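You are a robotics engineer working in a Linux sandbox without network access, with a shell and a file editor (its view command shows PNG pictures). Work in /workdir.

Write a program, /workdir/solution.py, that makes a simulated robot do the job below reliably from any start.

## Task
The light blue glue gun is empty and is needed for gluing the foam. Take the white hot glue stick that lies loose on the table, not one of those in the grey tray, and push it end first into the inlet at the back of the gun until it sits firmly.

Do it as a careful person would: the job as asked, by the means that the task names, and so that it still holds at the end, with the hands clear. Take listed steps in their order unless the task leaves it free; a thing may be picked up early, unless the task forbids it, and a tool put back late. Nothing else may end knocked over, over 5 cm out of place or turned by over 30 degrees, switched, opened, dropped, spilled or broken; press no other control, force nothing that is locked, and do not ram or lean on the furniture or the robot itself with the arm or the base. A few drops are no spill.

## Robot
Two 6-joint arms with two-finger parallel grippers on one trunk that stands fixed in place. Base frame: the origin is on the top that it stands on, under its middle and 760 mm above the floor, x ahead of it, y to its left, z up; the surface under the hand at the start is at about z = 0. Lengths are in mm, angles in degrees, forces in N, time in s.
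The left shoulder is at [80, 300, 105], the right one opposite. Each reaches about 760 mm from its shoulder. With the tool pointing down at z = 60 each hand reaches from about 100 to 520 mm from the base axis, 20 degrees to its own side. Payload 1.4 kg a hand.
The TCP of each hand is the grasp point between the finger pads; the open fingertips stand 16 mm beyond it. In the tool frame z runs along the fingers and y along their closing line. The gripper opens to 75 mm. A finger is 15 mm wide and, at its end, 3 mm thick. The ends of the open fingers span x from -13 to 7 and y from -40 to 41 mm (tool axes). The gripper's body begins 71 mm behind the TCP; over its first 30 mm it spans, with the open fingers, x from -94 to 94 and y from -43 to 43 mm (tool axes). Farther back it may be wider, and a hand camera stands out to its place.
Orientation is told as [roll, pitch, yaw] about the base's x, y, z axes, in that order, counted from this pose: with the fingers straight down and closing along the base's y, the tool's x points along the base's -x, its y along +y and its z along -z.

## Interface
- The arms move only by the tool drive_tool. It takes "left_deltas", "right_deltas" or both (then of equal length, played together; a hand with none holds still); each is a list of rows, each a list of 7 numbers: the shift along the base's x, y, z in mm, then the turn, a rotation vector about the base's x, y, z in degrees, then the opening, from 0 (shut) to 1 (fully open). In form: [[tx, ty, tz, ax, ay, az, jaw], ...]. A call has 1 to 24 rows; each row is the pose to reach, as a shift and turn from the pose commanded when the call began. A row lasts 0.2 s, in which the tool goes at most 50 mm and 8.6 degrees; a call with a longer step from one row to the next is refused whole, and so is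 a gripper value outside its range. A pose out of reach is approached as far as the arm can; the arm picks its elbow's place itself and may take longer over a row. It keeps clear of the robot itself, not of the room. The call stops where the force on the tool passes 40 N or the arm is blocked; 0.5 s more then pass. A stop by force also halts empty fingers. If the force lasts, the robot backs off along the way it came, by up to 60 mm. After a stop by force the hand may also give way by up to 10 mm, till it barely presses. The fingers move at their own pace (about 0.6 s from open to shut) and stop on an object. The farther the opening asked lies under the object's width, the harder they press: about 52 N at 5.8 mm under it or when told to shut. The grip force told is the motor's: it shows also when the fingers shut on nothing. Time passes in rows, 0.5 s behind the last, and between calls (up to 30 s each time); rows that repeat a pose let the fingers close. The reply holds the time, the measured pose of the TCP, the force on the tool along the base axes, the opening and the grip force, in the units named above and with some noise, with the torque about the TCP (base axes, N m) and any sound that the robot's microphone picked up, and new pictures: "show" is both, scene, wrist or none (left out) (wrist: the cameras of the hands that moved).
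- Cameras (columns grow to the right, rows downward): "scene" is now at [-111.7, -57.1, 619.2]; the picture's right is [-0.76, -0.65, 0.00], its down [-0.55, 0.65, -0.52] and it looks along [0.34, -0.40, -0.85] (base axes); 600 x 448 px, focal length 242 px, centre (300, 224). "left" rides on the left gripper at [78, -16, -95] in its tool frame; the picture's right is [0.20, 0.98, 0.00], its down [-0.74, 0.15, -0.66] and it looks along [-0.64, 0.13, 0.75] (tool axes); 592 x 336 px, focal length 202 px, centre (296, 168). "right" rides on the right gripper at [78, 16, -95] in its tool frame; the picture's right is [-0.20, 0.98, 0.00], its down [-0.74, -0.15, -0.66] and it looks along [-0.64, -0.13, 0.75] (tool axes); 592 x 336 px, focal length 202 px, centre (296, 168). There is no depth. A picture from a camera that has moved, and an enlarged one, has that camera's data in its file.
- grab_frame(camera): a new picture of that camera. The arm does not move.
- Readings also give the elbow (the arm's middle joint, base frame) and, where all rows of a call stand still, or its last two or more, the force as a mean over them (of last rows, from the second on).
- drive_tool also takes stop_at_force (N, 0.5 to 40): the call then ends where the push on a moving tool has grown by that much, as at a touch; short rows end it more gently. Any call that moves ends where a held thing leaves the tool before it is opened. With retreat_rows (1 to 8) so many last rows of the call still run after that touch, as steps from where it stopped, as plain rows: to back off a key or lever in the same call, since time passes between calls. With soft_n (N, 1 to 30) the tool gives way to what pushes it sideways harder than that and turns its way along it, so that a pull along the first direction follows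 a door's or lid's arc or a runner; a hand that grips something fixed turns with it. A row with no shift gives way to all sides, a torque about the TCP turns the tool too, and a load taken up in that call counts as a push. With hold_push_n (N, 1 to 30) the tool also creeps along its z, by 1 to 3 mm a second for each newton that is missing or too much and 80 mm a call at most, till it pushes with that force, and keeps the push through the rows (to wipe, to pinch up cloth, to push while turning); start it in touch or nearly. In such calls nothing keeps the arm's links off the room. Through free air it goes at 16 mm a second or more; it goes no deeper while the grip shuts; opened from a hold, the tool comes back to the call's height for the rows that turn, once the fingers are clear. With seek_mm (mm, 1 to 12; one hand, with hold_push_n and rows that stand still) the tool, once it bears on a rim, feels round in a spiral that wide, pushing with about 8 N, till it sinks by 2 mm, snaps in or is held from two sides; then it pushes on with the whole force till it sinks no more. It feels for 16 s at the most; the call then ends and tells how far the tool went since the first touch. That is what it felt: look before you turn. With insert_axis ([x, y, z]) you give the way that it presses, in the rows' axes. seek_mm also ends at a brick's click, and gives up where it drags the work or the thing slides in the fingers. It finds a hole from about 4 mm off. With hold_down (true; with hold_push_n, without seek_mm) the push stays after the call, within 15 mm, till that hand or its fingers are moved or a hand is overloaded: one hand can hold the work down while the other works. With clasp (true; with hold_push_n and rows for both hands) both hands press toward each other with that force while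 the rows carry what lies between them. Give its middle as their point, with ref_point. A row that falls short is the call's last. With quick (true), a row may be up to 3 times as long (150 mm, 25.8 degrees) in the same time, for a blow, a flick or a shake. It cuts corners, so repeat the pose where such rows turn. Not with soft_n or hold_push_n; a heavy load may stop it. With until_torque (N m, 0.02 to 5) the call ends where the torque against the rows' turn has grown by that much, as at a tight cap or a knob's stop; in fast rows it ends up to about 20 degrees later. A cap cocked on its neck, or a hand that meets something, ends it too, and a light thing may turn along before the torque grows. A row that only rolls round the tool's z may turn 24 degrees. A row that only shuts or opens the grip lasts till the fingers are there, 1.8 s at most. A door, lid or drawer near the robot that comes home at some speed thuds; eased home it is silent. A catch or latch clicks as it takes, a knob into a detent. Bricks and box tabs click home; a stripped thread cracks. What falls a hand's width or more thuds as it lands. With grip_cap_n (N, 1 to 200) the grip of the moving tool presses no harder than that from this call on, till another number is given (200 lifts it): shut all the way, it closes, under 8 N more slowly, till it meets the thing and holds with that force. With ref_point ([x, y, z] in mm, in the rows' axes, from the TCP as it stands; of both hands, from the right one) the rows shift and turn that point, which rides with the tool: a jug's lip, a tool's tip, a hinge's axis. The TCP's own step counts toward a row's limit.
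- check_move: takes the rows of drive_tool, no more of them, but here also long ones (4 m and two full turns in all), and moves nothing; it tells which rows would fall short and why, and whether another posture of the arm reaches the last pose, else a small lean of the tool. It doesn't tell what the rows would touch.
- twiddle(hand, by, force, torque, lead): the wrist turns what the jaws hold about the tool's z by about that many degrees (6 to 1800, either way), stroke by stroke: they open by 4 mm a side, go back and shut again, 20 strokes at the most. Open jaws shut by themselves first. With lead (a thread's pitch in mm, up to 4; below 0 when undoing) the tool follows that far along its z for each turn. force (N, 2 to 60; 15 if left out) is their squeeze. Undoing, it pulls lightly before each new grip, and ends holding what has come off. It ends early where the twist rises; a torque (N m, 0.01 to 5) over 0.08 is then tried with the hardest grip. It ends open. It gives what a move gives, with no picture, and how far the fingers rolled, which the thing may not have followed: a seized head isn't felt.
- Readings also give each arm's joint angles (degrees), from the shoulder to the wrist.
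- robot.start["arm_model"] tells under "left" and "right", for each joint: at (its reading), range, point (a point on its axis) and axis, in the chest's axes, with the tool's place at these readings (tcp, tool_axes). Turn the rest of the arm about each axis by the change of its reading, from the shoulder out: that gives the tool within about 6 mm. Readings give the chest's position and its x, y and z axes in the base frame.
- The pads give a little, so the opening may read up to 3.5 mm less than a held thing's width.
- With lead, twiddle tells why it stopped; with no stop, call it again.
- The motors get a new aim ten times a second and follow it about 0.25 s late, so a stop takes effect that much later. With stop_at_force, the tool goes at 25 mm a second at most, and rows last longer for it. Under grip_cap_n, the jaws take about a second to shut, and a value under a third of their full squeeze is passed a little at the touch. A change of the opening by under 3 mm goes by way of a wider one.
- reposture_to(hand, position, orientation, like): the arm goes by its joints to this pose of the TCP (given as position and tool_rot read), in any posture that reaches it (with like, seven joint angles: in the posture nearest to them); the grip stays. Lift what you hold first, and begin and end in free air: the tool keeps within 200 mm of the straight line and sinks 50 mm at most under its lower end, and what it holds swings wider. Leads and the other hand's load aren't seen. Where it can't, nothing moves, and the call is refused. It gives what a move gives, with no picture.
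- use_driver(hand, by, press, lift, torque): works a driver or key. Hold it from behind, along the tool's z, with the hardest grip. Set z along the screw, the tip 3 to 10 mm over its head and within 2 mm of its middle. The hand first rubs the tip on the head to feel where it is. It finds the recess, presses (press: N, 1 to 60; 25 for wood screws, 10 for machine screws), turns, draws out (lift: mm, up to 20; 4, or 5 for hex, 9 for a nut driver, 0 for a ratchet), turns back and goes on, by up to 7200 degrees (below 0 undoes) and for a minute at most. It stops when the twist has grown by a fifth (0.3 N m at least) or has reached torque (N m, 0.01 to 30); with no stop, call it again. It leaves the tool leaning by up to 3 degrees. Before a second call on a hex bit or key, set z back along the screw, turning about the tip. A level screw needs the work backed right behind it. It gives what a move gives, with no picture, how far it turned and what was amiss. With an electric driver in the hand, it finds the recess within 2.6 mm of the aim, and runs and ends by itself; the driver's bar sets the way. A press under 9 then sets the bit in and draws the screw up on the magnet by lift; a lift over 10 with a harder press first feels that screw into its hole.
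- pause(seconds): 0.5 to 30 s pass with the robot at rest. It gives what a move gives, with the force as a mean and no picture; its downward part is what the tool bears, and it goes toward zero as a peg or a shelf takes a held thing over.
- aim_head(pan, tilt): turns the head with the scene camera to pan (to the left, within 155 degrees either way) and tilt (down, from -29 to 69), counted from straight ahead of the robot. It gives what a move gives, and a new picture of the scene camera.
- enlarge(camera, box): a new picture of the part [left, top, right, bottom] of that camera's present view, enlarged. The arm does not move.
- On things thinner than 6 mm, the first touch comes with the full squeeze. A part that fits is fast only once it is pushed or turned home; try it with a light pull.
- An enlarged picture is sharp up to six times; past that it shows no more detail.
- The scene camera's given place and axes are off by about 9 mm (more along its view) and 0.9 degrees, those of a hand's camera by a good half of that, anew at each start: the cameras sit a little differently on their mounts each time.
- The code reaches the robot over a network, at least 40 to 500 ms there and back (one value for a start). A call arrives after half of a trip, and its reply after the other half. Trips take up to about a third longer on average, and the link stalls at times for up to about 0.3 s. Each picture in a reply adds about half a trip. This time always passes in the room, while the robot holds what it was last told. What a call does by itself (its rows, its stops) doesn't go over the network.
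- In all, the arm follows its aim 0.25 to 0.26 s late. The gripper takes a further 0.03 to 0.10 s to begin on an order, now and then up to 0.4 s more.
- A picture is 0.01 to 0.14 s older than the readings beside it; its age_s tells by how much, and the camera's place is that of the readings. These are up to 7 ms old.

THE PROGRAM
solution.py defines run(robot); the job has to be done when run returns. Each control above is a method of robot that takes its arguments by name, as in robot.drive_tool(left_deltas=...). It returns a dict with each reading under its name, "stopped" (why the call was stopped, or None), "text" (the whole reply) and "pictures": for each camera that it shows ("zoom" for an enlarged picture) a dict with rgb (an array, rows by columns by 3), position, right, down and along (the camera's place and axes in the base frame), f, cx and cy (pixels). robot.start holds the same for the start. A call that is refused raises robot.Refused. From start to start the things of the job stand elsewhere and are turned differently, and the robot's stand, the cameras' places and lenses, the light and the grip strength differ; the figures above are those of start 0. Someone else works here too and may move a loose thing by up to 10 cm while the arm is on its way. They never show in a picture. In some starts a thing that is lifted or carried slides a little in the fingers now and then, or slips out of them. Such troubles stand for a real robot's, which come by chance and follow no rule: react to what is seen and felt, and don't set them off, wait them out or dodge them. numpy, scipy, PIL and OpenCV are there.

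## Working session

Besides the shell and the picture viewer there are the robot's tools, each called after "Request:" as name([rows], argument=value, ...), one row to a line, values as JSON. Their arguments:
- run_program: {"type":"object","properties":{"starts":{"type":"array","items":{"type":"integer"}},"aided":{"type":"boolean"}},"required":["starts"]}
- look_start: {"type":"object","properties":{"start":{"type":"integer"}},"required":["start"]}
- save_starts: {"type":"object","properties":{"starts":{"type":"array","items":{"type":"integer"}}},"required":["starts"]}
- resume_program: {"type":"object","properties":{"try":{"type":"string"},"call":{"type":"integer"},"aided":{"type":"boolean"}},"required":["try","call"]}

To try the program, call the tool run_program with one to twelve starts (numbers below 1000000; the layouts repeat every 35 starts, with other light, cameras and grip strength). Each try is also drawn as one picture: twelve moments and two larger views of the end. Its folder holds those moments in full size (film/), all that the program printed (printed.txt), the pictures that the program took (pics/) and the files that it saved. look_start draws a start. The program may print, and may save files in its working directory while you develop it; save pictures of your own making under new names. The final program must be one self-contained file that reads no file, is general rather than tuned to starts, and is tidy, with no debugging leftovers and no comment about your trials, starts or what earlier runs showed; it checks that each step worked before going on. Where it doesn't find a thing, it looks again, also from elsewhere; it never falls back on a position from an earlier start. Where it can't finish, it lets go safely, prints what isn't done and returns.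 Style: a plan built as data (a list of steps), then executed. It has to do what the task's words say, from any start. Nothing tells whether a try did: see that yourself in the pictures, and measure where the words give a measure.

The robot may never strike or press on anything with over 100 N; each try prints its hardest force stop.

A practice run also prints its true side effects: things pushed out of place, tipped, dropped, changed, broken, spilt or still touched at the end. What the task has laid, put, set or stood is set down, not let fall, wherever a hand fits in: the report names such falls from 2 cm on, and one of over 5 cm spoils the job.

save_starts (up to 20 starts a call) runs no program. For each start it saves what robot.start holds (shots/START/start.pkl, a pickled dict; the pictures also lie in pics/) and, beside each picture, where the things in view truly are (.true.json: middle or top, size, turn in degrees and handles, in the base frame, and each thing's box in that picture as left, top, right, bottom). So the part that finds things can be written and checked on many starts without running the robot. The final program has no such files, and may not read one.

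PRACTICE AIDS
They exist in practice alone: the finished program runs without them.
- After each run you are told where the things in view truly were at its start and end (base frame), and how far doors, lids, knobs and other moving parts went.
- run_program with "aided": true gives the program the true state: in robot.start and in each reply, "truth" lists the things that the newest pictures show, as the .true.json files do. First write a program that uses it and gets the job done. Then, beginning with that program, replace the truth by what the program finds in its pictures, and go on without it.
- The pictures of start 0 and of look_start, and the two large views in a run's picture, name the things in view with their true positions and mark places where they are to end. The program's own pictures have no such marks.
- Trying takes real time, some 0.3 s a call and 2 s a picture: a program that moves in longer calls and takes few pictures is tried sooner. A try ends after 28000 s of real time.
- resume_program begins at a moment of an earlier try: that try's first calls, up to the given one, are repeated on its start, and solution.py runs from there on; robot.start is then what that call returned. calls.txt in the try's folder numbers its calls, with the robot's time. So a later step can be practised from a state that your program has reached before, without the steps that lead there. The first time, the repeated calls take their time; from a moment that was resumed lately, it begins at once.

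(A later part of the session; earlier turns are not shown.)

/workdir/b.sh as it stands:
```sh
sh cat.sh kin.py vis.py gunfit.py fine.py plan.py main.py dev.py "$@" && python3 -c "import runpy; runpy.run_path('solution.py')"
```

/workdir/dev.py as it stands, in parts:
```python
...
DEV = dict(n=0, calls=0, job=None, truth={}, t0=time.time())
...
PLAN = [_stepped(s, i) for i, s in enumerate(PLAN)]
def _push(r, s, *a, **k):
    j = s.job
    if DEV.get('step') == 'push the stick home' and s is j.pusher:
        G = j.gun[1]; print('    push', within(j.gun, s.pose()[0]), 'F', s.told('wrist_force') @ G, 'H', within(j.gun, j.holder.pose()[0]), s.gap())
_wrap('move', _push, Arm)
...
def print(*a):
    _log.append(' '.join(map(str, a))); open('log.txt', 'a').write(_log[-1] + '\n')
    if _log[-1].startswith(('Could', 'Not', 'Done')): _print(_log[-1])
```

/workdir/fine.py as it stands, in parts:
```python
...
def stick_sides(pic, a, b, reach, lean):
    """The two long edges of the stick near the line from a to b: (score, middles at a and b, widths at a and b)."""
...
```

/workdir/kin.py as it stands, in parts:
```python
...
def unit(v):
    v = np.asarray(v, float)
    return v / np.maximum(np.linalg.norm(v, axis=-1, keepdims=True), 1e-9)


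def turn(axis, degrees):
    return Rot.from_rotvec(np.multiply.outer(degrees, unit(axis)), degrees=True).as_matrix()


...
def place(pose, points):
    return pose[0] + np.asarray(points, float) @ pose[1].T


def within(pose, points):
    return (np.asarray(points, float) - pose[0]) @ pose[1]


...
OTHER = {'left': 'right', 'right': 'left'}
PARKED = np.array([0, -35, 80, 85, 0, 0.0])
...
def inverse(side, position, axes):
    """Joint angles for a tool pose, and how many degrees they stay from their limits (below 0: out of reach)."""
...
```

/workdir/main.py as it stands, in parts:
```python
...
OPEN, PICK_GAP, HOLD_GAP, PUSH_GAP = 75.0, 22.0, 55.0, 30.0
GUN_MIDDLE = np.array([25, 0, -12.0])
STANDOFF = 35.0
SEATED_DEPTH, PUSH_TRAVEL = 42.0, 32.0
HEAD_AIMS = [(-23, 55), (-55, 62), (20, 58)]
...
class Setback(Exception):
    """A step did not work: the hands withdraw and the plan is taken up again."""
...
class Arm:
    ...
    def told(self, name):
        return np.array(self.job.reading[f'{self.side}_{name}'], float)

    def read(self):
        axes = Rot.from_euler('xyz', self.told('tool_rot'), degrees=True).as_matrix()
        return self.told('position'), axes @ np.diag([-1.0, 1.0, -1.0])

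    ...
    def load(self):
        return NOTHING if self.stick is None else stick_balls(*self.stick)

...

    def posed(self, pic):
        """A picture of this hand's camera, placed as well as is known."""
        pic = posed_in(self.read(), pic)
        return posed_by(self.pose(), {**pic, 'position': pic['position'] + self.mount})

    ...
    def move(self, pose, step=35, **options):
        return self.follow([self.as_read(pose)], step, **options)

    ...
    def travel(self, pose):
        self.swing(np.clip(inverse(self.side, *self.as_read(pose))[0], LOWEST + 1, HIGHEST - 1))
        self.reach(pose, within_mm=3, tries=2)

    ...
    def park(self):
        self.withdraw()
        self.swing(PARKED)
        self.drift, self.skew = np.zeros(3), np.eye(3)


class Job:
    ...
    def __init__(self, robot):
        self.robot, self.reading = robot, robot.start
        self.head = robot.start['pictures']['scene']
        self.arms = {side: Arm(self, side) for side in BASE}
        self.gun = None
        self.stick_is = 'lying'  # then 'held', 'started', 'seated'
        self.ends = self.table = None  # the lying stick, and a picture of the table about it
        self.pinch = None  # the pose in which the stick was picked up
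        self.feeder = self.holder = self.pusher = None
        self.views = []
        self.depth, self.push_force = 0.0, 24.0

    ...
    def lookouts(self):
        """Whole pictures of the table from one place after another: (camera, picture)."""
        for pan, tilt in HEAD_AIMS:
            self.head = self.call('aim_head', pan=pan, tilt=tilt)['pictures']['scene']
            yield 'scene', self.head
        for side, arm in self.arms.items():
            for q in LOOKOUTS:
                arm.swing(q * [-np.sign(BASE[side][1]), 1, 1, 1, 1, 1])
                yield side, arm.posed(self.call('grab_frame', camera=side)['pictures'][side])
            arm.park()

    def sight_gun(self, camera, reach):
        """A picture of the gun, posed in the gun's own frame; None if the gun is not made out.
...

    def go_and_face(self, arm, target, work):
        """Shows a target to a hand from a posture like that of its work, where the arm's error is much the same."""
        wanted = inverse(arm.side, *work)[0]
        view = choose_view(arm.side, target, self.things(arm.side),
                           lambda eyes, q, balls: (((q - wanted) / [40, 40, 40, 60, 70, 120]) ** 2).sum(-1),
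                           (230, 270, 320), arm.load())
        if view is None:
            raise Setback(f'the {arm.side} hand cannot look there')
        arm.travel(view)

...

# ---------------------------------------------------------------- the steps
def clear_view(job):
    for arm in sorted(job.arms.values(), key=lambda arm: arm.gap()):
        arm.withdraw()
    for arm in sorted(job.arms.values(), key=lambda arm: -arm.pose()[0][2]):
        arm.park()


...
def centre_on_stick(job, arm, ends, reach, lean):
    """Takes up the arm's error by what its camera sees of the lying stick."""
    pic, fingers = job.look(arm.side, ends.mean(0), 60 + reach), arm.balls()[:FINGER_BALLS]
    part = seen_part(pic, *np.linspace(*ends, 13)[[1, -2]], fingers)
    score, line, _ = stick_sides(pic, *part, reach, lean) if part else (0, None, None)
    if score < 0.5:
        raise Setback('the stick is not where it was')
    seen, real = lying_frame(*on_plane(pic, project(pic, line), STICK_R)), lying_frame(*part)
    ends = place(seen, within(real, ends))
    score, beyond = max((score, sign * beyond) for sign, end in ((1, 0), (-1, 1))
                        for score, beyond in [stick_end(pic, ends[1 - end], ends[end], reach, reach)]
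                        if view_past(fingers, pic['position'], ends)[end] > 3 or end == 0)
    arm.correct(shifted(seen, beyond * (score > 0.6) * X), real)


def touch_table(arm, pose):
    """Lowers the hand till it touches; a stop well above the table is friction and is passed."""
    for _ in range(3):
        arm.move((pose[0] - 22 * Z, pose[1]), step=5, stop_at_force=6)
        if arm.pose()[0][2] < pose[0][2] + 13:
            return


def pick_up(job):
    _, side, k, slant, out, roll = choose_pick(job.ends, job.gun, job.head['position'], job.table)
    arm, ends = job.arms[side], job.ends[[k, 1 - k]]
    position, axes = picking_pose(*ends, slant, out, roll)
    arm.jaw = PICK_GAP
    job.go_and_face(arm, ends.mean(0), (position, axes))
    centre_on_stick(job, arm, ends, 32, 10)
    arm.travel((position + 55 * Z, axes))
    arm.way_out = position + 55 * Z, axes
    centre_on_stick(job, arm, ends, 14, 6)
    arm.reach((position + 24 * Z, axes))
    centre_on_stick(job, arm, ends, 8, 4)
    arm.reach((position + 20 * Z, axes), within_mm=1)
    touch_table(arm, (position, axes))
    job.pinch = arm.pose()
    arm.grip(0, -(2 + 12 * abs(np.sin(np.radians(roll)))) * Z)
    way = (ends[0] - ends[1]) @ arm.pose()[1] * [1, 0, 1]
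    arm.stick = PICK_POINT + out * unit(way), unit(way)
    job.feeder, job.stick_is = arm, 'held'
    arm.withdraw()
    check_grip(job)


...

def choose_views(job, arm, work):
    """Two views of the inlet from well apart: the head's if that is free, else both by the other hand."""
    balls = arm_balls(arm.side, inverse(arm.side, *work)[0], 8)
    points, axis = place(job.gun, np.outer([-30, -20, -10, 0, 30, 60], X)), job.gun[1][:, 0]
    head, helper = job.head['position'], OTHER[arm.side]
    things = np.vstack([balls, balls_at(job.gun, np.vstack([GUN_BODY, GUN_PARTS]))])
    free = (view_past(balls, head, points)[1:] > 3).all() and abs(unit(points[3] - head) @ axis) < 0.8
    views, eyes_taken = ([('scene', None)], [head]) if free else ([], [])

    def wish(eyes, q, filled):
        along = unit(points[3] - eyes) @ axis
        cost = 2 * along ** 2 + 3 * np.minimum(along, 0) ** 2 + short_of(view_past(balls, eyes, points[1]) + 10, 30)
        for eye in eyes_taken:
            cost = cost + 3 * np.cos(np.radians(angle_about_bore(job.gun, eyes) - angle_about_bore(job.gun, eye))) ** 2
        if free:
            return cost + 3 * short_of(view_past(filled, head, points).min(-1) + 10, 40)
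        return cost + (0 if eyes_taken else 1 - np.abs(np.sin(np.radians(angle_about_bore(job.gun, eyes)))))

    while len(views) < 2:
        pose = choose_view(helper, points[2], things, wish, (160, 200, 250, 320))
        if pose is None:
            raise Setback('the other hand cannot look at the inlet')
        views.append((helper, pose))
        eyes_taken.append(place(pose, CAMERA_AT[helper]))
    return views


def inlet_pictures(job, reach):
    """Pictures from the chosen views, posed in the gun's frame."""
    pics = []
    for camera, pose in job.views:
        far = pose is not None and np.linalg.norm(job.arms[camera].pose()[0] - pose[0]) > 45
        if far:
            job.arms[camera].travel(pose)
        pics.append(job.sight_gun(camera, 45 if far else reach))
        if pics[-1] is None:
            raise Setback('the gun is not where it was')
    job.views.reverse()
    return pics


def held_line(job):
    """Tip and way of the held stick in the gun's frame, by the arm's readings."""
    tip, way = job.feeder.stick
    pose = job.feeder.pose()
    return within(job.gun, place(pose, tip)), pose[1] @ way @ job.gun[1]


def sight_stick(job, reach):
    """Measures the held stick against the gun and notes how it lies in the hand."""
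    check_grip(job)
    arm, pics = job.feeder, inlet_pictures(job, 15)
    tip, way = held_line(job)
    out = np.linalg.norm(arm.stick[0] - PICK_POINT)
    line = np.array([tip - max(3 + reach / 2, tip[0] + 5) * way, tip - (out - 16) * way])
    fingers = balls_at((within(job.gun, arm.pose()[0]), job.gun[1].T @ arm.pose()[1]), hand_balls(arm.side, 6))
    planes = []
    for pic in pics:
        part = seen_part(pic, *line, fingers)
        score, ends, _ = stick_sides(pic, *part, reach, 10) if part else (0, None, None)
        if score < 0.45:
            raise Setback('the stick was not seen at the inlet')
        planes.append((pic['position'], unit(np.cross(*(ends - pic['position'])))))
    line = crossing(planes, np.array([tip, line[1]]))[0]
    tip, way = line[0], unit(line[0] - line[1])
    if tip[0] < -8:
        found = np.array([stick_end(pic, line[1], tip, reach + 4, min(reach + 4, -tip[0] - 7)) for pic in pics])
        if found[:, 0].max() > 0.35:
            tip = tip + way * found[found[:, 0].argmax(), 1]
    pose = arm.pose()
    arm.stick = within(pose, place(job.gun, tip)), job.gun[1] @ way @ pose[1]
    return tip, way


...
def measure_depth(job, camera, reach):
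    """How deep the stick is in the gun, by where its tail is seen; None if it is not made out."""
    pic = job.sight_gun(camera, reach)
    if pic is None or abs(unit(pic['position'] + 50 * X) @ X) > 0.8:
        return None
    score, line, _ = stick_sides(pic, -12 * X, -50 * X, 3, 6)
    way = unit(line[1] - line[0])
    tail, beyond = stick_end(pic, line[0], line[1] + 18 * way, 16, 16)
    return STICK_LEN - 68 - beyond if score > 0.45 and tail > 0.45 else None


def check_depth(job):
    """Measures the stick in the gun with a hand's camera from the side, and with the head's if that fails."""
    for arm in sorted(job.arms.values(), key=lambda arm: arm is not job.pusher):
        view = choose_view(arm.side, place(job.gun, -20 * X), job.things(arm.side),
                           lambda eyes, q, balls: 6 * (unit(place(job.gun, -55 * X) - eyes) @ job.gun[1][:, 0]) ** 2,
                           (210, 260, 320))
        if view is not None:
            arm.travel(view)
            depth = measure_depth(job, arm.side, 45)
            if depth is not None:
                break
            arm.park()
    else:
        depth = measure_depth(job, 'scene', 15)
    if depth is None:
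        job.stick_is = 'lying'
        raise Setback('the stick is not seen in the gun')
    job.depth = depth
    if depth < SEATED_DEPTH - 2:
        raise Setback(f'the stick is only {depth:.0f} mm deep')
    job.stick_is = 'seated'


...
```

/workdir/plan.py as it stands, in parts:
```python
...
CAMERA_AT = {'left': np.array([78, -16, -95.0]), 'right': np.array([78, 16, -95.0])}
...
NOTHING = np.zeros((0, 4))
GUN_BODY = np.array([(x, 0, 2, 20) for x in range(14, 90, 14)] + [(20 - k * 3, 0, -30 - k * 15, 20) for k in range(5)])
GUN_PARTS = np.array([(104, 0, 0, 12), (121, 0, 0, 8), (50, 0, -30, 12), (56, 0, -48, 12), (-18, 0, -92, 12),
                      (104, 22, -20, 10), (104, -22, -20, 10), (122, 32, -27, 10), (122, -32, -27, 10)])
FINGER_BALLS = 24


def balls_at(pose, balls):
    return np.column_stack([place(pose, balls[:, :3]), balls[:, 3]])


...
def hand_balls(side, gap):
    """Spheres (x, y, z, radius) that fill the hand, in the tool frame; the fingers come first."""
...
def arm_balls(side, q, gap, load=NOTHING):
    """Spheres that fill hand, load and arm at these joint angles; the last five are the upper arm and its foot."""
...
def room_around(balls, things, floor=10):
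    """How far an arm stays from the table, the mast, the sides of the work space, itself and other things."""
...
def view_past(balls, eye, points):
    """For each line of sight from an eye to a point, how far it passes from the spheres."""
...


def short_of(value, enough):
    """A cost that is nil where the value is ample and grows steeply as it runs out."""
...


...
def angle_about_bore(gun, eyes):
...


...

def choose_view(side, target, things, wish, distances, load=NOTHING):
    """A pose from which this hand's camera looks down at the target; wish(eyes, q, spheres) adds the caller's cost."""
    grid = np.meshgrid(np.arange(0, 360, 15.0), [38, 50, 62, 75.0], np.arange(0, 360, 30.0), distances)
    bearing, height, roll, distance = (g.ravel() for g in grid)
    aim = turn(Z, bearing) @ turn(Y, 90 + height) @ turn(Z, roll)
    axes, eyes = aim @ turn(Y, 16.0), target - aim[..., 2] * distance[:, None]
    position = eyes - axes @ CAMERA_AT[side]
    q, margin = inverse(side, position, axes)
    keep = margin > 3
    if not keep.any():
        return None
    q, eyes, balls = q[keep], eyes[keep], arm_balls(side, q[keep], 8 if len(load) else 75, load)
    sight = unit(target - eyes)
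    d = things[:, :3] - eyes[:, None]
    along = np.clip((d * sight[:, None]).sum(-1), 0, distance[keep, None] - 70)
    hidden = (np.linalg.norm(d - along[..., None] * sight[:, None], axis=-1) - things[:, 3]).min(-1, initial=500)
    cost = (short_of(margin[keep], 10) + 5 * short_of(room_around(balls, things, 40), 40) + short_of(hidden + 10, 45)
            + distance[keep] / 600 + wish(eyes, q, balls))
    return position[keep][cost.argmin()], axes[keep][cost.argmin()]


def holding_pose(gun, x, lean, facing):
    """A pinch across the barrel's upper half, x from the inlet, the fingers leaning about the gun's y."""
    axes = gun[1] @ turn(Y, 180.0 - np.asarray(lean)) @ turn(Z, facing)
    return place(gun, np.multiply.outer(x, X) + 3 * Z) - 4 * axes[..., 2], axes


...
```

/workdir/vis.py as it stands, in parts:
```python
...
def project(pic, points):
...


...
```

View /workdir/my/m.png

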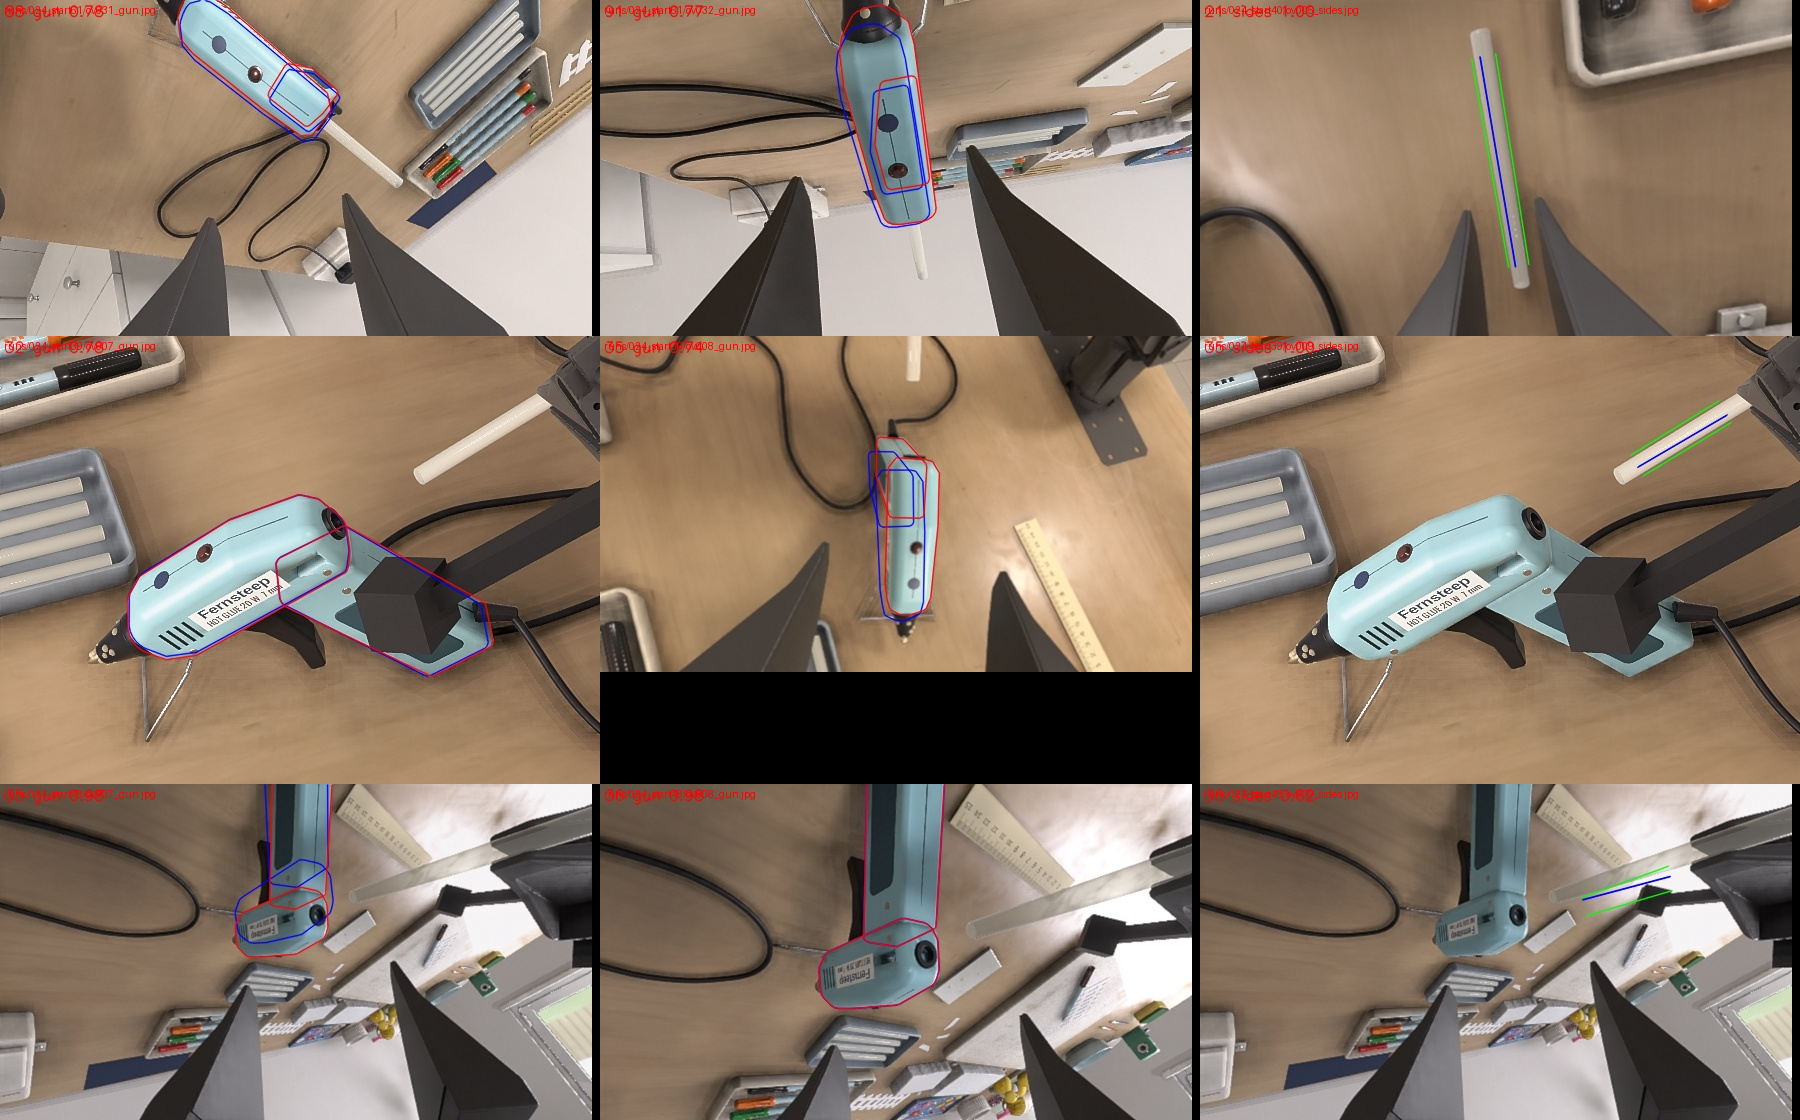

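```bash
cd /workdir && python3 - <<'E'
s=open('plan.py').read()
a=s.index("def choose_view("); b=s.index("def holding_pose")
s=s[:a]+'''def choose_view(side, lens, points, things, wish, gap, load=NOTHING):
    """A pose from which this hand's camera looks down at the points; wish(eyes, q, spheres) adds the caller's cost."""
    grid = np.meshgrid(np.arange(0, 360, 15.0), [38, 50, 62, 75.0], np.arange(0, 360, 30.0), [170, 210, 260, 320.0], [14, 24.0])
    bearing, height, roll, distance, raised = (g.ravel() for g in grid)
    aim = turn(Z, bearing) @ turn(Y, 90 + height) @ turn(Z, roll)
    axes, eyes = aim @ turn(Y, raised), points.mean(0) - aim[..., 2] * distance[:, None]
    position = eyes - axes @ CAMERA_AT[side]
    q, margin = inverse(side, position, axes)
    position, axes, eyes, distance, q, margin = (v[margin > 3] for v in (position, axes, eyes, distance, q, margin))
    if not len(q):
        return None
    balls, local = arm_balls(side, q, gap, load), (points - position[:, None]) @ axes
    uv = project(lens, local)
    border = np.minimum(uv, lens['rgb'].shape[1::-1] - uv).min(-1)
    past_hand = view_past(hand_balls(side, gap)[:-2], CAMERA_AT[side], local.reshape(-1, 3)).reshape(border.shape)
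    cost = (short_of(margin, 10) + 5 * short_of(room_around(balls, things, 40), 40) + distance / 500
            + (2 * short_of(np.maximum(border, 0), 35) + short_of(np.maximum(past_hand + 4, 0), 12)).mean(-1) + wish(eyes, q, balls))
    return position[cost.argmin()], axes[cost.argmin()]


'''+s[b:]
open('plan.py','w').write(s)

s=open('main.py').read()
s=s.replace("GUN_MIDDLE = np.array([25, 0, -12.0])\n","GUN_MIDDLE = np.array([25, 0, -12.0])\nGUN_CORNERS = np.array([(0, 0, 0), (40, 0, 22), (100, 0, 0), (7, 0, -95.0)])\n")
a=s.index("    def go_and_face"); b=s.index("# ---------------------------------------------------------------- the steps")
s=s[:a]+'''    def view_of(self, arm, points, wish, things=None):
        """A pose for this hand to look at points from, not through the other arm and not from where that failed."""
        things = self.things(arm.side) if things is None else things

        def cost(eyes, q, balls):
            hidden = np.mean([short_of(np.maximum(view_past(things[:-SMALL_THINGS], eyes, p) + 5, 0), 20) for p in points], 0)
            tried = sum(short_of(np.linalg.norm(eyes - eye, axis=-1) + 20, 150) for eye in self.poor_eyes)
            return wish(eyes, q, balls) + 2 * hidden + 3 * tried

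        view = choose_view(arm.side, arm.lens, points, things, cost, max(arm.jaw, 8), arm.load())
        if view is None:
            raise Setback(f'the {arm.side} hand cannot look there')
        return view

    def go_and_face(self, arm, points, work, wish=lambda eyes: 0):
        """Shows points to a hand from a posture like that of its work, where the arm's error is much the same."""
        wanted = inverse(arm.side, *work)[0]
        unlike = lambda q: (((q - wanted) / [50, 50, 50, 70, 80, 140]) ** 2).sum(-1)
        arm.travel(self.view_of(arm, points, lambda eyes, q, balls: unlike(q) + wish(eyes)))

    def take_bearings(self, arm, work):
        self.go_and_face(arm, place(self.gun, GUN_CORNERS), work, lambda eyes: 0.5 - 0.5 * self.sideways(eyes))
        if self.sight_gun(arm.side, 45) is None:
            raise self.not_seen(arm.side, 'the gun is not where it was')

    def sideways(self, eyes):
        """How much of the gun's side is seen from there, from 0 to 1; the side shows its pose best."""
        return np.minimum(1, np.abs(unit(within(self.gun, eyes) - GUN_MIDDLE)[..., 1]) / 0.6)

    def not_seen(self, camera, why):
        self.poor_eyes.append(self.arms[camera].eye() if camera in self.arms else self.head['position'])
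        return Setback(why)


'''+s[b:]
s=s.replace("things[:-SMALL_THINGS]","things[:ARM_BALLS]")
s=s.replace("        self.views = []\n","        self.views, self.poor_eyes = [], []\n")
s=s.replace("    def posed(self, pic):","    def eye(self):\n        return place(self.pose(), CAMERA_AT[self.side])\n\n    def posed(self, pic):")
s=s.replace("""    if score < 0.5:
        raise Setback('the stick is not where it was')""","""    if score < 0.5:
        raise job.not_seen(arm.side, 'the stick is not where it was')""")
s=s.replace("job.go_and_face(arm, ends.mean(0), (position, axes))","job.go_and_face(arm, ends, (position, axes))")
a=s.index("def choose_views"); b=s.index("def held_line")
s=s[:a]+'''def choose_views(job, arm, work):
    """Two views of the inlet from well apart: the head's if that is free, else both by the other hand."""
    balls = arm_balls(arm.side, inverse(arm.side, *work)[0], 8)
    points = place(job.gun, np.vstack([np.outer([-55, -30, -15, -5], X), GUN_CORNERS]))
    head, helper, axis = job.head['position'], job.arms[OTHER[arm.side]], job.gun[1][:, 0]
    things = np.vstack([balls, balls_at(job.gun, np.vstack([GUN_BODY, GUN_PARTS]))])
    free = ((view_past(balls, head, points[2:6]) > 3).all() and abs(unit(job.gun[0] - head) @ axis) < 0.8
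            and not any(np.linalg.norm(eye - head) < 60 for eye in job.poor_eyes))
    views, taken = ([('scene', None)], [head]) if free else ([], [])

    def wish(eyes, q, filled):
        along, angle = unit(job.gun[0] - eyes) @ axis, angle_about_bore(job.gun, eyes)
        cost = 2 * along ** 2 + 3 * np.minimum(along, 0) ** 2
        if not taken:
            return cost + 2 * np.cos(np.radians(angle)) ** 2
        cost = cost + 3 * np.cos(np.radians(angle - angle_about_bore(job.gun, taken[0]))) ** 2
        return cost + free * 3 * short_of(view_past(filled, head, points[1:7]).min(-1) + 10, 40)

    while len(views) < 2:
        views.append((helper.side, job.view_of(helper, points, wish, things)))
        taken.append(place(views[-1][1], CAMERA_AT[helper.side]))
    return views


def inlet_pictures(job, reach):
    """Pictures from the chosen views, posed in the gun's frame: (camera, picture)."""
    pics = []
    for camera, pose in job.views:
        away = pose is not None and np.linalg.norm(job.arms[camera].eye() - place(pose, CAMERA_AT[camera])) > 45
        if away:
            job.arms[camera].travel(pose)
        pics.append(job.sight_gun(camera, 45 if away else reach))
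        if pics[-1] is None:
            raise Setback('the gun is not where it was')
    job.views.reverse()
    return pics


'''.replace(": (camera, picture)","")+s[b:]
s=s.replace("""        score, ends, _ = stick_sides(pic, *part, reach, 10) if part else (0, None, None)
        if score < 0.45:
            raise Setback('the stick was not seen at the inlet')
""","""        score, ends, widths = stick_sides(pic, *part, reach, 10) if part else (0, None, None)
        if score < 0.45 or np.ptp(widths) > 1.5:
            job.poor_eyes.append(place(job.gun, pic['position']))
            raise Setback('the stick was not seen at the inlet')
""")
a=s.index("def touch_table"); b=s.index("def pick_up")
s=s[:a]+'''def touch_table(arm, pose):
    """Lowers the hand till it is stopped, and on till it no longer follows: friction alone can stop it early."""
    arm.move((pose[0] - 22 * Z, pose[1]), step=5, stop_at_force=6)
    for _ in range(8):
        position, axes = arm.pose()
        arm.move((position - 4 * Z, axes), step=4)
        if arm.pose()[0][2] > position[2] - 1.5 and position[2] < pose[0][2] + 16:
            return


'''+s[b:]
a=s.index("def check_depth"); b=s.index("    if depth is None:\n        job.stick_is = 'lying'")
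s=s[:a]+'''def check_depth(job):
    """Measures the stick in the gun: from the head if that sees it from the side, else with a hand."""
    clear_view(job)
    depth = measure_depth(job, 'scene', 25)
    points = place(job.gun, np.vstack([GUN_CORNERS, -70 * X, -35 * X]))
    for arm in job.arms.values():
        if depth is None:
            across = lambda eyes, q, balls: 6 * (unit(points[-1] - eyes) @ job.gun[1][:, 0]) ** 2 - 3 * job.sideways(eyes)
            arm.travel(job.view_of(arm, points, across))
            depth = measure_depth(job, arm.side, 45)
            arm.park()
'''+s[b:]
s=s.replace("abs(unit(pic['position'] + 50 * X) @ X) > 0.8","abs(unit(pic['position'] + 50 * X) @ X) > 0.72")
open('main.py','w').write(s)
s=open('plan.py').read()
s=s.replace("FINGER_BALLS = 24\n","FINGER_BALLS, ARM_BALLS = 24, 51\n")
open('plan.py','w').write(s)
s=open('dev.py').read()
s=s.replace("def _push(r, s, *a, **k):\n    j = s.job\n","def _push(r, s, *a, **k):\n    j = s.job\n    if DEV.get('step') == 'pick the stick up' and s.pose()[0][2] < 32: print('    down', s.pose()[0], s.told('wrist_force'))\n")
open('dev.py','w').write(s)
E
python3 -c "
from plan import *
print(len(arm_balls('left',PARKED,10)))"; sh b.sh
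```

```text
51
```

Request:
run_program(starts=[39,40,48], aided=true)

```text
start 39: the program ran to its end; ended at 326 s after 212 calls; force stops 0; side effects: none; picture: runs/025_start39/film.png
truly, at the start (base frame, mm): hot glue stick middle [159.0, -137.0, 4.0], turned -71.0 degrees; glue gun inlet top [347.0, -174.0, 71.0], turned -81.0 degrees; bamboo board middle [361.0, 284.0, 8.0], turned -97.0 degrees; glue gun middle [342.0, -192.0, 55.0], turned 73.0 degrees; glue gun cord middle [350.0, -341.0, 7.0]; card fence middle [300.0, 300.0, 16.0], turned -126.0 degrees; glue gun trigger middle [344.0, -185.0, 31.0], turned to -0.0 degrees (shut 0.0, open 24.0); felt pen middle [301.0, 237.0, 21.0], turned -37.0 degrees; glue gun plug middle [558.0, -370.0, 45.0], turned -90.0 degrees; long foam slab middle [565.0, 270.0, 11.0], turned -96.0 degrees; wire stand middle [360.0, -133.0, 9.0], turned to -0.0 degrees (shut 0.0, open 125.0); foam crumb middle [545.0, 398.0, 3.0], turned -25.0 degrees; pen cap middle [254.0, 174.0, 22.0], turned -37.0 degrees; foam crumb middle [508.0, 152.0, 3.0], turned -75.0 degrees; pen cap middle [540.0, -167.0, 10.0], turned 179.0 degrees; pen cap middle [570.0, -171.0, 10.0], turned 180.0 degrees
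truly, at the end (base frame, mm): hot glue stick middle [358.0, -171.0, 98.0], turned 17.0 degrees; glue gun inlet top [369.0, -132.0, 69.0], turned -79.0 degrees; card fence middle [300.0, 300.0, 16.0], turned -126.0 degrees; felt pen middle [301.0, 237.0, 21.0], turned -37.0 degrees; pen cap middle [254.0, 174.0, 22.0], turned -37.0 degrees; glue gun middle [364.0, -150.0, 53.0], turned 74.0 degrees; bamboo board middle [361.0, 284.0, 8.0], turned -97.0 degrees; glue gun cord middle [355.0, -332.0, 6.0]; glue gun trigger middle [366.0, -142.0, 29.0], turned to -0.0 degrees (shut 0.0, open 24.0); ruler middle [212.0, -90.0, 1.0], turned -87.0 degrees; wire stand middle [381.0, -89.0, 9.0], turned to -0.0 degrees (shut 0.0, open 125.0)
truly, parts that move: glue gun trigger turns from 0 (shut) to 24 (open) degrees: -0 at the start, -0 to -0 on the way, -0 at the end; wire stand turns from 0 (shut) to 125 (open) degrees: -0 at the start, -0 to 0.1 on the way, -0 at the end; socket switch turns from -11 (shut) to 11 (open) degrees: -11 at the start, -11 to -11 on the way, -11 at the end
Done: the stick sits 41 mm deep in the gun.

start 40: the program ran to its end; ended at 239 s after 129 calls; force stops 0; side effects: none; picture: runs/025_start40/film.png
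truly, at the start (base frame, mm): hot glue stick middle [493.0, -282.0, 4.0], turned 125.0 degrees; glue gun inlet top [299.0, -304.0, 70.0], turned 114.0 degrees; glue gun middle [299.0, -286.0, 55.0], turned -89.0 degrees; glue gun trigger middle [301.0, -294.0, 31.0], turned to -0.0 degrees (shut 0.0, open 24.0); bamboo board middle [361.0, 234.0, 8.0], turned -97.0 degrees; glue gun cord middle [349.0, -362.0, 7.0]; card fence middle [300.0, 250.0, 16.0], turned -126.0 degrees; wire stand middle [304.0, -349.0, 11.0], turned to -0.0 degrees (shut 0.0, open 125.0); felt pen middle [301.0, 187.0, 21.0], turned -37.0 degrees; pen cap middle [540.0, -217.0, 10.0], turned 179.0 degrees; foam crumb middle [545.0, 348.0, 3.0], turned -25.0 degrees; hot glue stick middle [430.0, -135.0, 7.0], turned -5.0 degrees; hot glue stick middle [446.0, -137.0, 7.0], turned -4.0 degrees; glue stick tray middle [455.0, -135.0, 8.0], turned -94.0 degrees; hot glue stick middle [462.0, -135.0, 7.0], turned -3.0 degrees; hot glue stick middle [478.0, -137.0, 7.0], turned -5.0 degrees
truly, at the end (base frame, mm): hot glue stick middle [492.0, -299.0, 3.0], turned 179.0 degrees; glue gun inlet top [300.0, -311.0, 70.0], turned 114.0 degrees; glue gun middle [301.0, -293.0, 55.0], turned -89.0 degrees; glue gun trigger middle [302.0, -301.0, 31.0], turned to -0.0 degrees (shut 0.0, open 24.0); card fence middle [300.0, 250.0, 16.0], turned -126.0 degrees; felt pen middle [301.0, 187.0, 21.0], turned -37.0 degrees; wire stand middle [305.0, -357.0, 11.0], turned to -0.0 degrees (shut 0.0, open 125.0); pen cap middle [254.0, 124.0, 22.0], turned -37.0 degrees; bamboo board middle [361.0, 234.0, 8.0], turned -97.0 degrees; glue gun cord middle [348.0, -363.0, 7.0]; ruler middle [212.0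, -140.0, 1.0], turned -87.0 degrees; drip tile middle [330.0, -75.0, 3.0], turned -107.0 degrees
truly, parts that move: glue gun trigger turns from 0 (shut) to 24 (open) degrees: -0 at the start, -0 to -0 on the way, -0 at the end; wire stand turns from 0 (shut) to 125 (open) degrees: -0 at the start, -0 to -0 on the way, -0 at the end; socket switch turns from -11 (shut) to 11 (open) degrees: -11 at the start, -11 to -11 on the way, -11 at the end
Could not pick the stick up: the stick is not in the fingers.
Could not line it up with the inlet: the stick was not seen at the inlet.
Could not feed it in: the stick was not seen at the inlet.
Not done: the stick is not in the gun.

start 48: the program ran to its end; ended at 356 s after 230 calls; force stops 0; side effects: none; picture: runs/025_start48/film.png
truly, at the start (base frame, mm): glue gun inlet top [300.0, -208.0, 69.0], turned -143.0 degrees; bamboo board middle [361.0, 284.0, 8.0], turned -97.0 degrees; glue gun cord middle [345.0, -340.0, 6.0]; card fence middle [300.0, 300.0, 16.0], turned -126.0 degrees; felt pen middle [301.0, 237.0, 21.0], turned -37.0 degrees; wire stand middle [344.0, -200.0, 9.0], turned to -0.0 degrees (shut 0.0, open 125.0); glue gun middle [282.0, -211.0, 53.0], turned 10.0 degrees; glue gun plug middle [558.0, -370.0, 45.0], turned -90.0 degrees; long foam slab middle [565.0, 270.0, 11.0], turned -96.0 degrees; foam crumb middle [545.0, 398.0, 3.0], turned -25.0 degrees; pen cap middle [254.0, 174.0, 22.0], turned -37.0 degrees; foam crumb middle [508.0, 152.0, 3.0], turned -75.0 degrees; pen cap middle [540.0, -167.0, 10.0], turned 179.0 degrees; pen cap middle [570.0, -171.0, 10.0], turned 180.0 degrees; hot glue stick middle [430.0, -85.0, 7.0], turned -5.0 degrees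; hot glue stick middle [446.0, -87.0, 7.0], turned -4.0 degrees
truly, at the end (base frame, mm): glue gun inlet top [302.0, -208.0, 69.0], turned -142.0 degrees; glue gun middle [284.0, -211.0, 53.0], turned 11.0 degrees; card fence middle [300.0, 300.0, 16.0], turned -126.0 degrees; felt pen middle [301.0, 237.0, 21.0], turned -37.0 degrees; pen cap middle [254.0, 174.0, 22.0], turned -37.0 degrees; glue gun trigger middle [292.0, -210.0, 29.0], turned to -0.0 degrees (shut 0.0, open 24.0); bamboo board middle [361.0, 284.0, 8.0], turned -97.0 degrees; glue gun cord middle [347.0, -342.0, 6.0]; ruler middle [212.0, -90.0, 1.0], turned -87.0 degrees
truly, parts that move: wire stand turns from 0 (shut) to 125 (open) degrees: -0 at the start, -0 to -0 on the way, -0 at the end; glue gun trigger turns from 0 (shut) to 24 (open) degrees: -0 at the start, -0 to -0 on the way, -0 at the end
Could not line it up with the inlet: the stick was not seen at the inlet.
Could not check how deep it sits: the stick is not seen in the gun.
Could not pick the stick up: the left hand met something.
Not done: the stick is not in the gun.
```

```bash
cd /workdir && sed -n '/== line/,$p' runs/025_start39/log.txt | grep -v -E "bias|way [lr]|  end " | cut -c1-170 | head -90
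```

```text
== line it up with the inlet (call 31, t 58.6, real 59) stick [320, -273, 148] gun [342, -192, 55, 73, 2] in-gun [-37.4  -2.6   3.3]
    #7 gun share 0.78 shift [-7.1  2.9  8.9] turn [-0.9 -0.1  0.2]
    #8 gun share 0.76 shift [-4.   1.7 12.7] turn [-3.3 -1.9 -1.7]
    #9 sides 1.00 off [0.7 0.3] w [7.  6.9] len 40
    #10 sides 0.99 off [0.8 1.6] w [7.6 7.4] len 22
  stick tip [-37.5  -1.   -0.5] way [ 2.4 -0.1] stick [320, -273, 148] gun [342, -192, 55, 73, 2] in-gun [-37.4  -2.6   3.3]
    #11 gun share 0.80 shift [-0.4 -0.3 -0.7] turn [ 0.1 -0.2 -0. ]
    #12 gun share 0.73 shift [-6.8  2.9  8.4] turn [-0.8 -0.1  0.3]
    #13 sides 1.00 off [0.7 0.4] w [7.6 7.6] len 32
    #14 sides 1.00 off [0.4 0.3] w [7. 7.] len 42
  stick tip [-21.9   0.1   0.4] way [0.1 0.3] stick [321, -260, 139] gun [342, -192, 55, 73, 2] in-gun [-21.8   0.2   3.4]
    #15 gun share 0.75 shift [-6.8  2.8  8.4] turn [-0.9 -0.1  0.2]
    #16 gun share 0.75 shift [0.4 0.1 0.3] turn [ 0.   0.1 -0.1]
    #17 sides 1.00 off [0.4 0.3] w [7. 7.] len 44
    #18 sides 1.00 off [0.5 0.5] w [7.7 7.5] len 42
  stick tip [-10.7   0.1  -1. ] way [0.1 0.1] stick [323, -253, 132] gun [342, -192, 55, 73, 2] in-gun [-11.8   0.3   2.1]
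== feed it in (call 45, t 78.8, real 81) stick [325, -247, 128] gun [342, -192, 55, 73, 2] in-gun [-4.3  0.2  2.5]
    #19 gun share 0.75 shift [0.2 0.2 0.4] turn [-0.   0.2 -0. ]
    #20 gun share 0.74 shift [-6.6  2.7  8.2] turn [-0.8 -0.   0.3]
    #21 sides 1.00 off [0.3 0.1] w [7.6 7.6] len 45
    #22 sides 1.00 off [0.5 0.3] w [7. 7.] len 45
  stick tip [-5.3 -0.1 -1. ] way [ 0.3 -0.5] stick [325, -247, 128] gun [342, -192, 55, 73, 2] in-gun [-4.3  0.2  2.5]
  advance [4.9 4. ] [ 4.9 -2.3 -0.8]
  advance [7.3 4. ] [ 7.3 -0.4  1.2]
    #23 gun share 0.78 shift [-6.1  8.3  5.8] turn [ 0.8 -0.5 -0.8]
    #24 gun share 0.72 shift [ 2.6 -0.3 -1.4] turn [ 1.4 -0.2  0.1]
    #25 sides 1.00 off [0.1 0.9] w [7. 7.] len 43
    #26 sides 1.00 off [1.9 2.6] w [7.5 7.7] len 43
  stick tip [ 2.7 -2.4 -0.9] way [ 0.2 -1.5] stick [329, -238, 122] gun [343, -185, 53, 72, 0] in-gun [ 1.5 -3.1 -0.6]
    #27 gun share 0.75 shift [-1.1 -0.9 -1.3] turn [ 0.8 -0.6 -0.2]
    #28 gun share 0.75 shift [-4.8  1.9  6. ] turn [ 0.9 -0.5  0.3]
    #29 sides 1.00 off [1.6 1.2] w [7.6 7.8] len 45
    #30 sides 1.00 off [0.2 0.4] w [7. 7.] len 45
  stick tip [-5.2  2.3  3.1] way [0.9 0.9] stick [323, -241, 127] gun [343, -185, 53, 72, 0] in-gun [-5.3  1.7  0.6]
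  advance [6.7 4.5] [ 6.7 -2.1  1.4]
    #31 gun share 0.79 shift [-1.4  6.5  6. ] turn [ 0.7 -0.5  0.4]
    #32 gun share 0.76 shift [0.4 0.6 0.2] turn [-0.6  0.5  0.1]
    #33 sides 1.00 off [0.5 0.3] w [7. 7.] len 43
    #34 sides 1.00 off [0.9 0.7] w [7.6 7.6] len 43
  stick tip [ 2.3 -1.  -2. ] way [-1.1  0.6] stick [329, -234, 119] gun [346, -181, 53, 72, 0] in-gun [ 2.5 -0.2 -3.6]
  advance [7.1 3.9] [ 7.1 -1.3  0.8]
    #35 gun share 0.76 shift [3.2 4.4 0.2] turn [0.1 0.  0.1]
    #36 gun share 0.78 shift [-2.   6.3  5.8] turn [ 0.7 -0.5  0.2]
    #37 sides 1.00 off [0.7 0.6] w [7.5 7.6] len 43
    #38 sides 1.00 off [0.1 0.1] w [7. 7.] len 43
  stick tip [ 2.9 -0.5 -2.8] way [-0.7  0.3] stick [332, -230, 119] gun [349, -176, 53, 72, 0] in-gun [ 1.7 -0.5 -4.2]
    #39 gun share 0.74 shift [-4.6  2.4  5.7] turn [ 0.8 -0.4  0.1]
    #40 gun share 0.75 shift [-3.9 -4.8 -1.9] turn [ 0.1 -0.5 -0.2]
    #41 sides 1.00 off [0.4 0.3] w [7. 7.] len 45
    #42 sides 1.00 off [0.2 0.1] w [7.4 7.8] len 45
  stick tip [-5.9  3.8  1.2] way [1.6 0.6] stick [328, -232, 127] gun [349, -175, 53, 72, 0] in-gun [-6.3  2.4 -0.1]
  advance [4.5 3.6] [ 4.5 -1.1  0.6]
  advance [7.7 3.7] [ 7.7 -1.8  0.9]
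    #43 gun share 0.77 shift [ 3.8  5.5 -0.3] turn [-0.1 -0.   0.4]
    #44 gun share 0.80 shift [-0.8  7.3  5.8] turn [ 0.6 -0.4  0.3]
    #45 sides 1.00 off [0.6 0.5] w [7.6 7.7] len 43
    #46 sides 1.00 off [0.2 0.1] w [7. 7.] len 43
  stick tip [ 2.4 -0.2 -3.3] way [-1.   0.1] stick [335, -224, 119] gun [353, -170, 53, 72, 0] in-gun [ 1.5  0.4 -4.4]
    #47 gun share 0.75 shift [-5.2  1.7  6.2] turn [ 0.8 -0.5  0.3]
    #48 gun share 0.76 shift [-3.8 -5.4  0.1] turn [-0.   0.  -0.2]
    #49 sides 1.00 off [0.5 0.3] w [7. 7.] len 45
    #50 sides 1.00 off [1.8 1.6] w [7.5 7.8] len 45
  stick tip [-5.3  3.4  3. ] way [0.7 0.6] stick [333, -225, 127] gun [353, -170, 53, 72, 0] in-gun [-4.5  2.   1.2]
  advance [6.5 3.8] [ 6.5 -1.9  0.6]
    #51 gun share 0.73 shift [ 3.4  4.4 -0.6] turn [-0.1 -0.1  0.5]
    #52 gun share 0.80 shift [-1.   6.   5.9] turn [ 0.8 -0.4  0.7]
    #53 sides 1.00 off [2.1 1.9] w [7.5 7.8] len 43
    #54 sides 1.00 off [0.3 0.3] w [7. 7.] len 43
  stick tip [ 2.2 -1.3 -3.8] way [-1.3 -0.1] stick [340, -220, 119] gun [356, -165, 53, 73, 0] in-gun [ 1.2 -0.8 -4.6]
  advance [8.8 3.1] [ 8.8 -0.2  2.3]
    #55 gun share 0.79 shift [-2.3  9.1  5.8] turn [ 0.8 -0.5 -0.1]
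    #56 gun share 0.78 shift [-3.6 -4.1  0. ] turn [-0.2  0.2 -0.5]
    #57 sides 1.00 off [0.3 0.2] w [7. 7.] len 43
    #58 sides 1.00 off [0.1 0.1] w [7.5 7.7] len 43
  stick tip [ 2.4  0.2 -2. ] way [0.1 0.5] stick [342, -211, 119] gun [359, -158, 53, 73, 0] in-gun [ 2.5  0.8 -3.6]
    #59 gun share 0.74 shift [0.  0.1 0.3] turn [ 0.   0.1 -0. ]
    #60 gun share 0.75 shift [-5.1  1.7  6. ] turn [ 0.7 -0.5  0.1]
    #61 sides 1.00 off [1.7 1.6] w [7.5 7.7] len 46
    #62 sides 1.00 off [0.3 0.1] w [7.1 7. ] len 46
  stick tip [-5.4  4.  -1.1] way [1.  0.1] stick [338, -215, 124] gun [359, -158, 53, 73, 0] in-gun [-4.5  3.4 -2.5]
  advance [8.7 2.7] [ 8.7 -1.4  2.2]
    #63 gun share 0.76 shift [-0.9  8.5  5.7] turn [ 0.8 -0.5  0.3]
    #64 gun share 0.80 shift [-0.6 -0.2 -0.7] turn [ 0.3  0.1 -0.2]
    #65 sides 1.00 off [0.  0.1] w [7. 7.] len 43
    #66 sides 0.99 off [1.8 1.5] w [7.5 7.7] len 43
  stick tip [ 2.3 -1.2 -3.9] way [-0.8  0.1] stick [346, -205, 118] gun [363, -151, 53, 73, 0] in-gun [ 2.3  0.5 -5. ]
  advance [9.5 1.3] [ 9.5 -0.7 -0.3]
    #67 gun share 0.73 shift [0.4 0.3 0.4] turn [-0.3 -0.   0.3]
    #68 gun share 0.72 shift [-5.   1.7  5.9] turn [ 0.7 -0.6  0.1]
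    #69 sides 0.99 off [0.9 0.8] w [7.5 7.5] len 36
```

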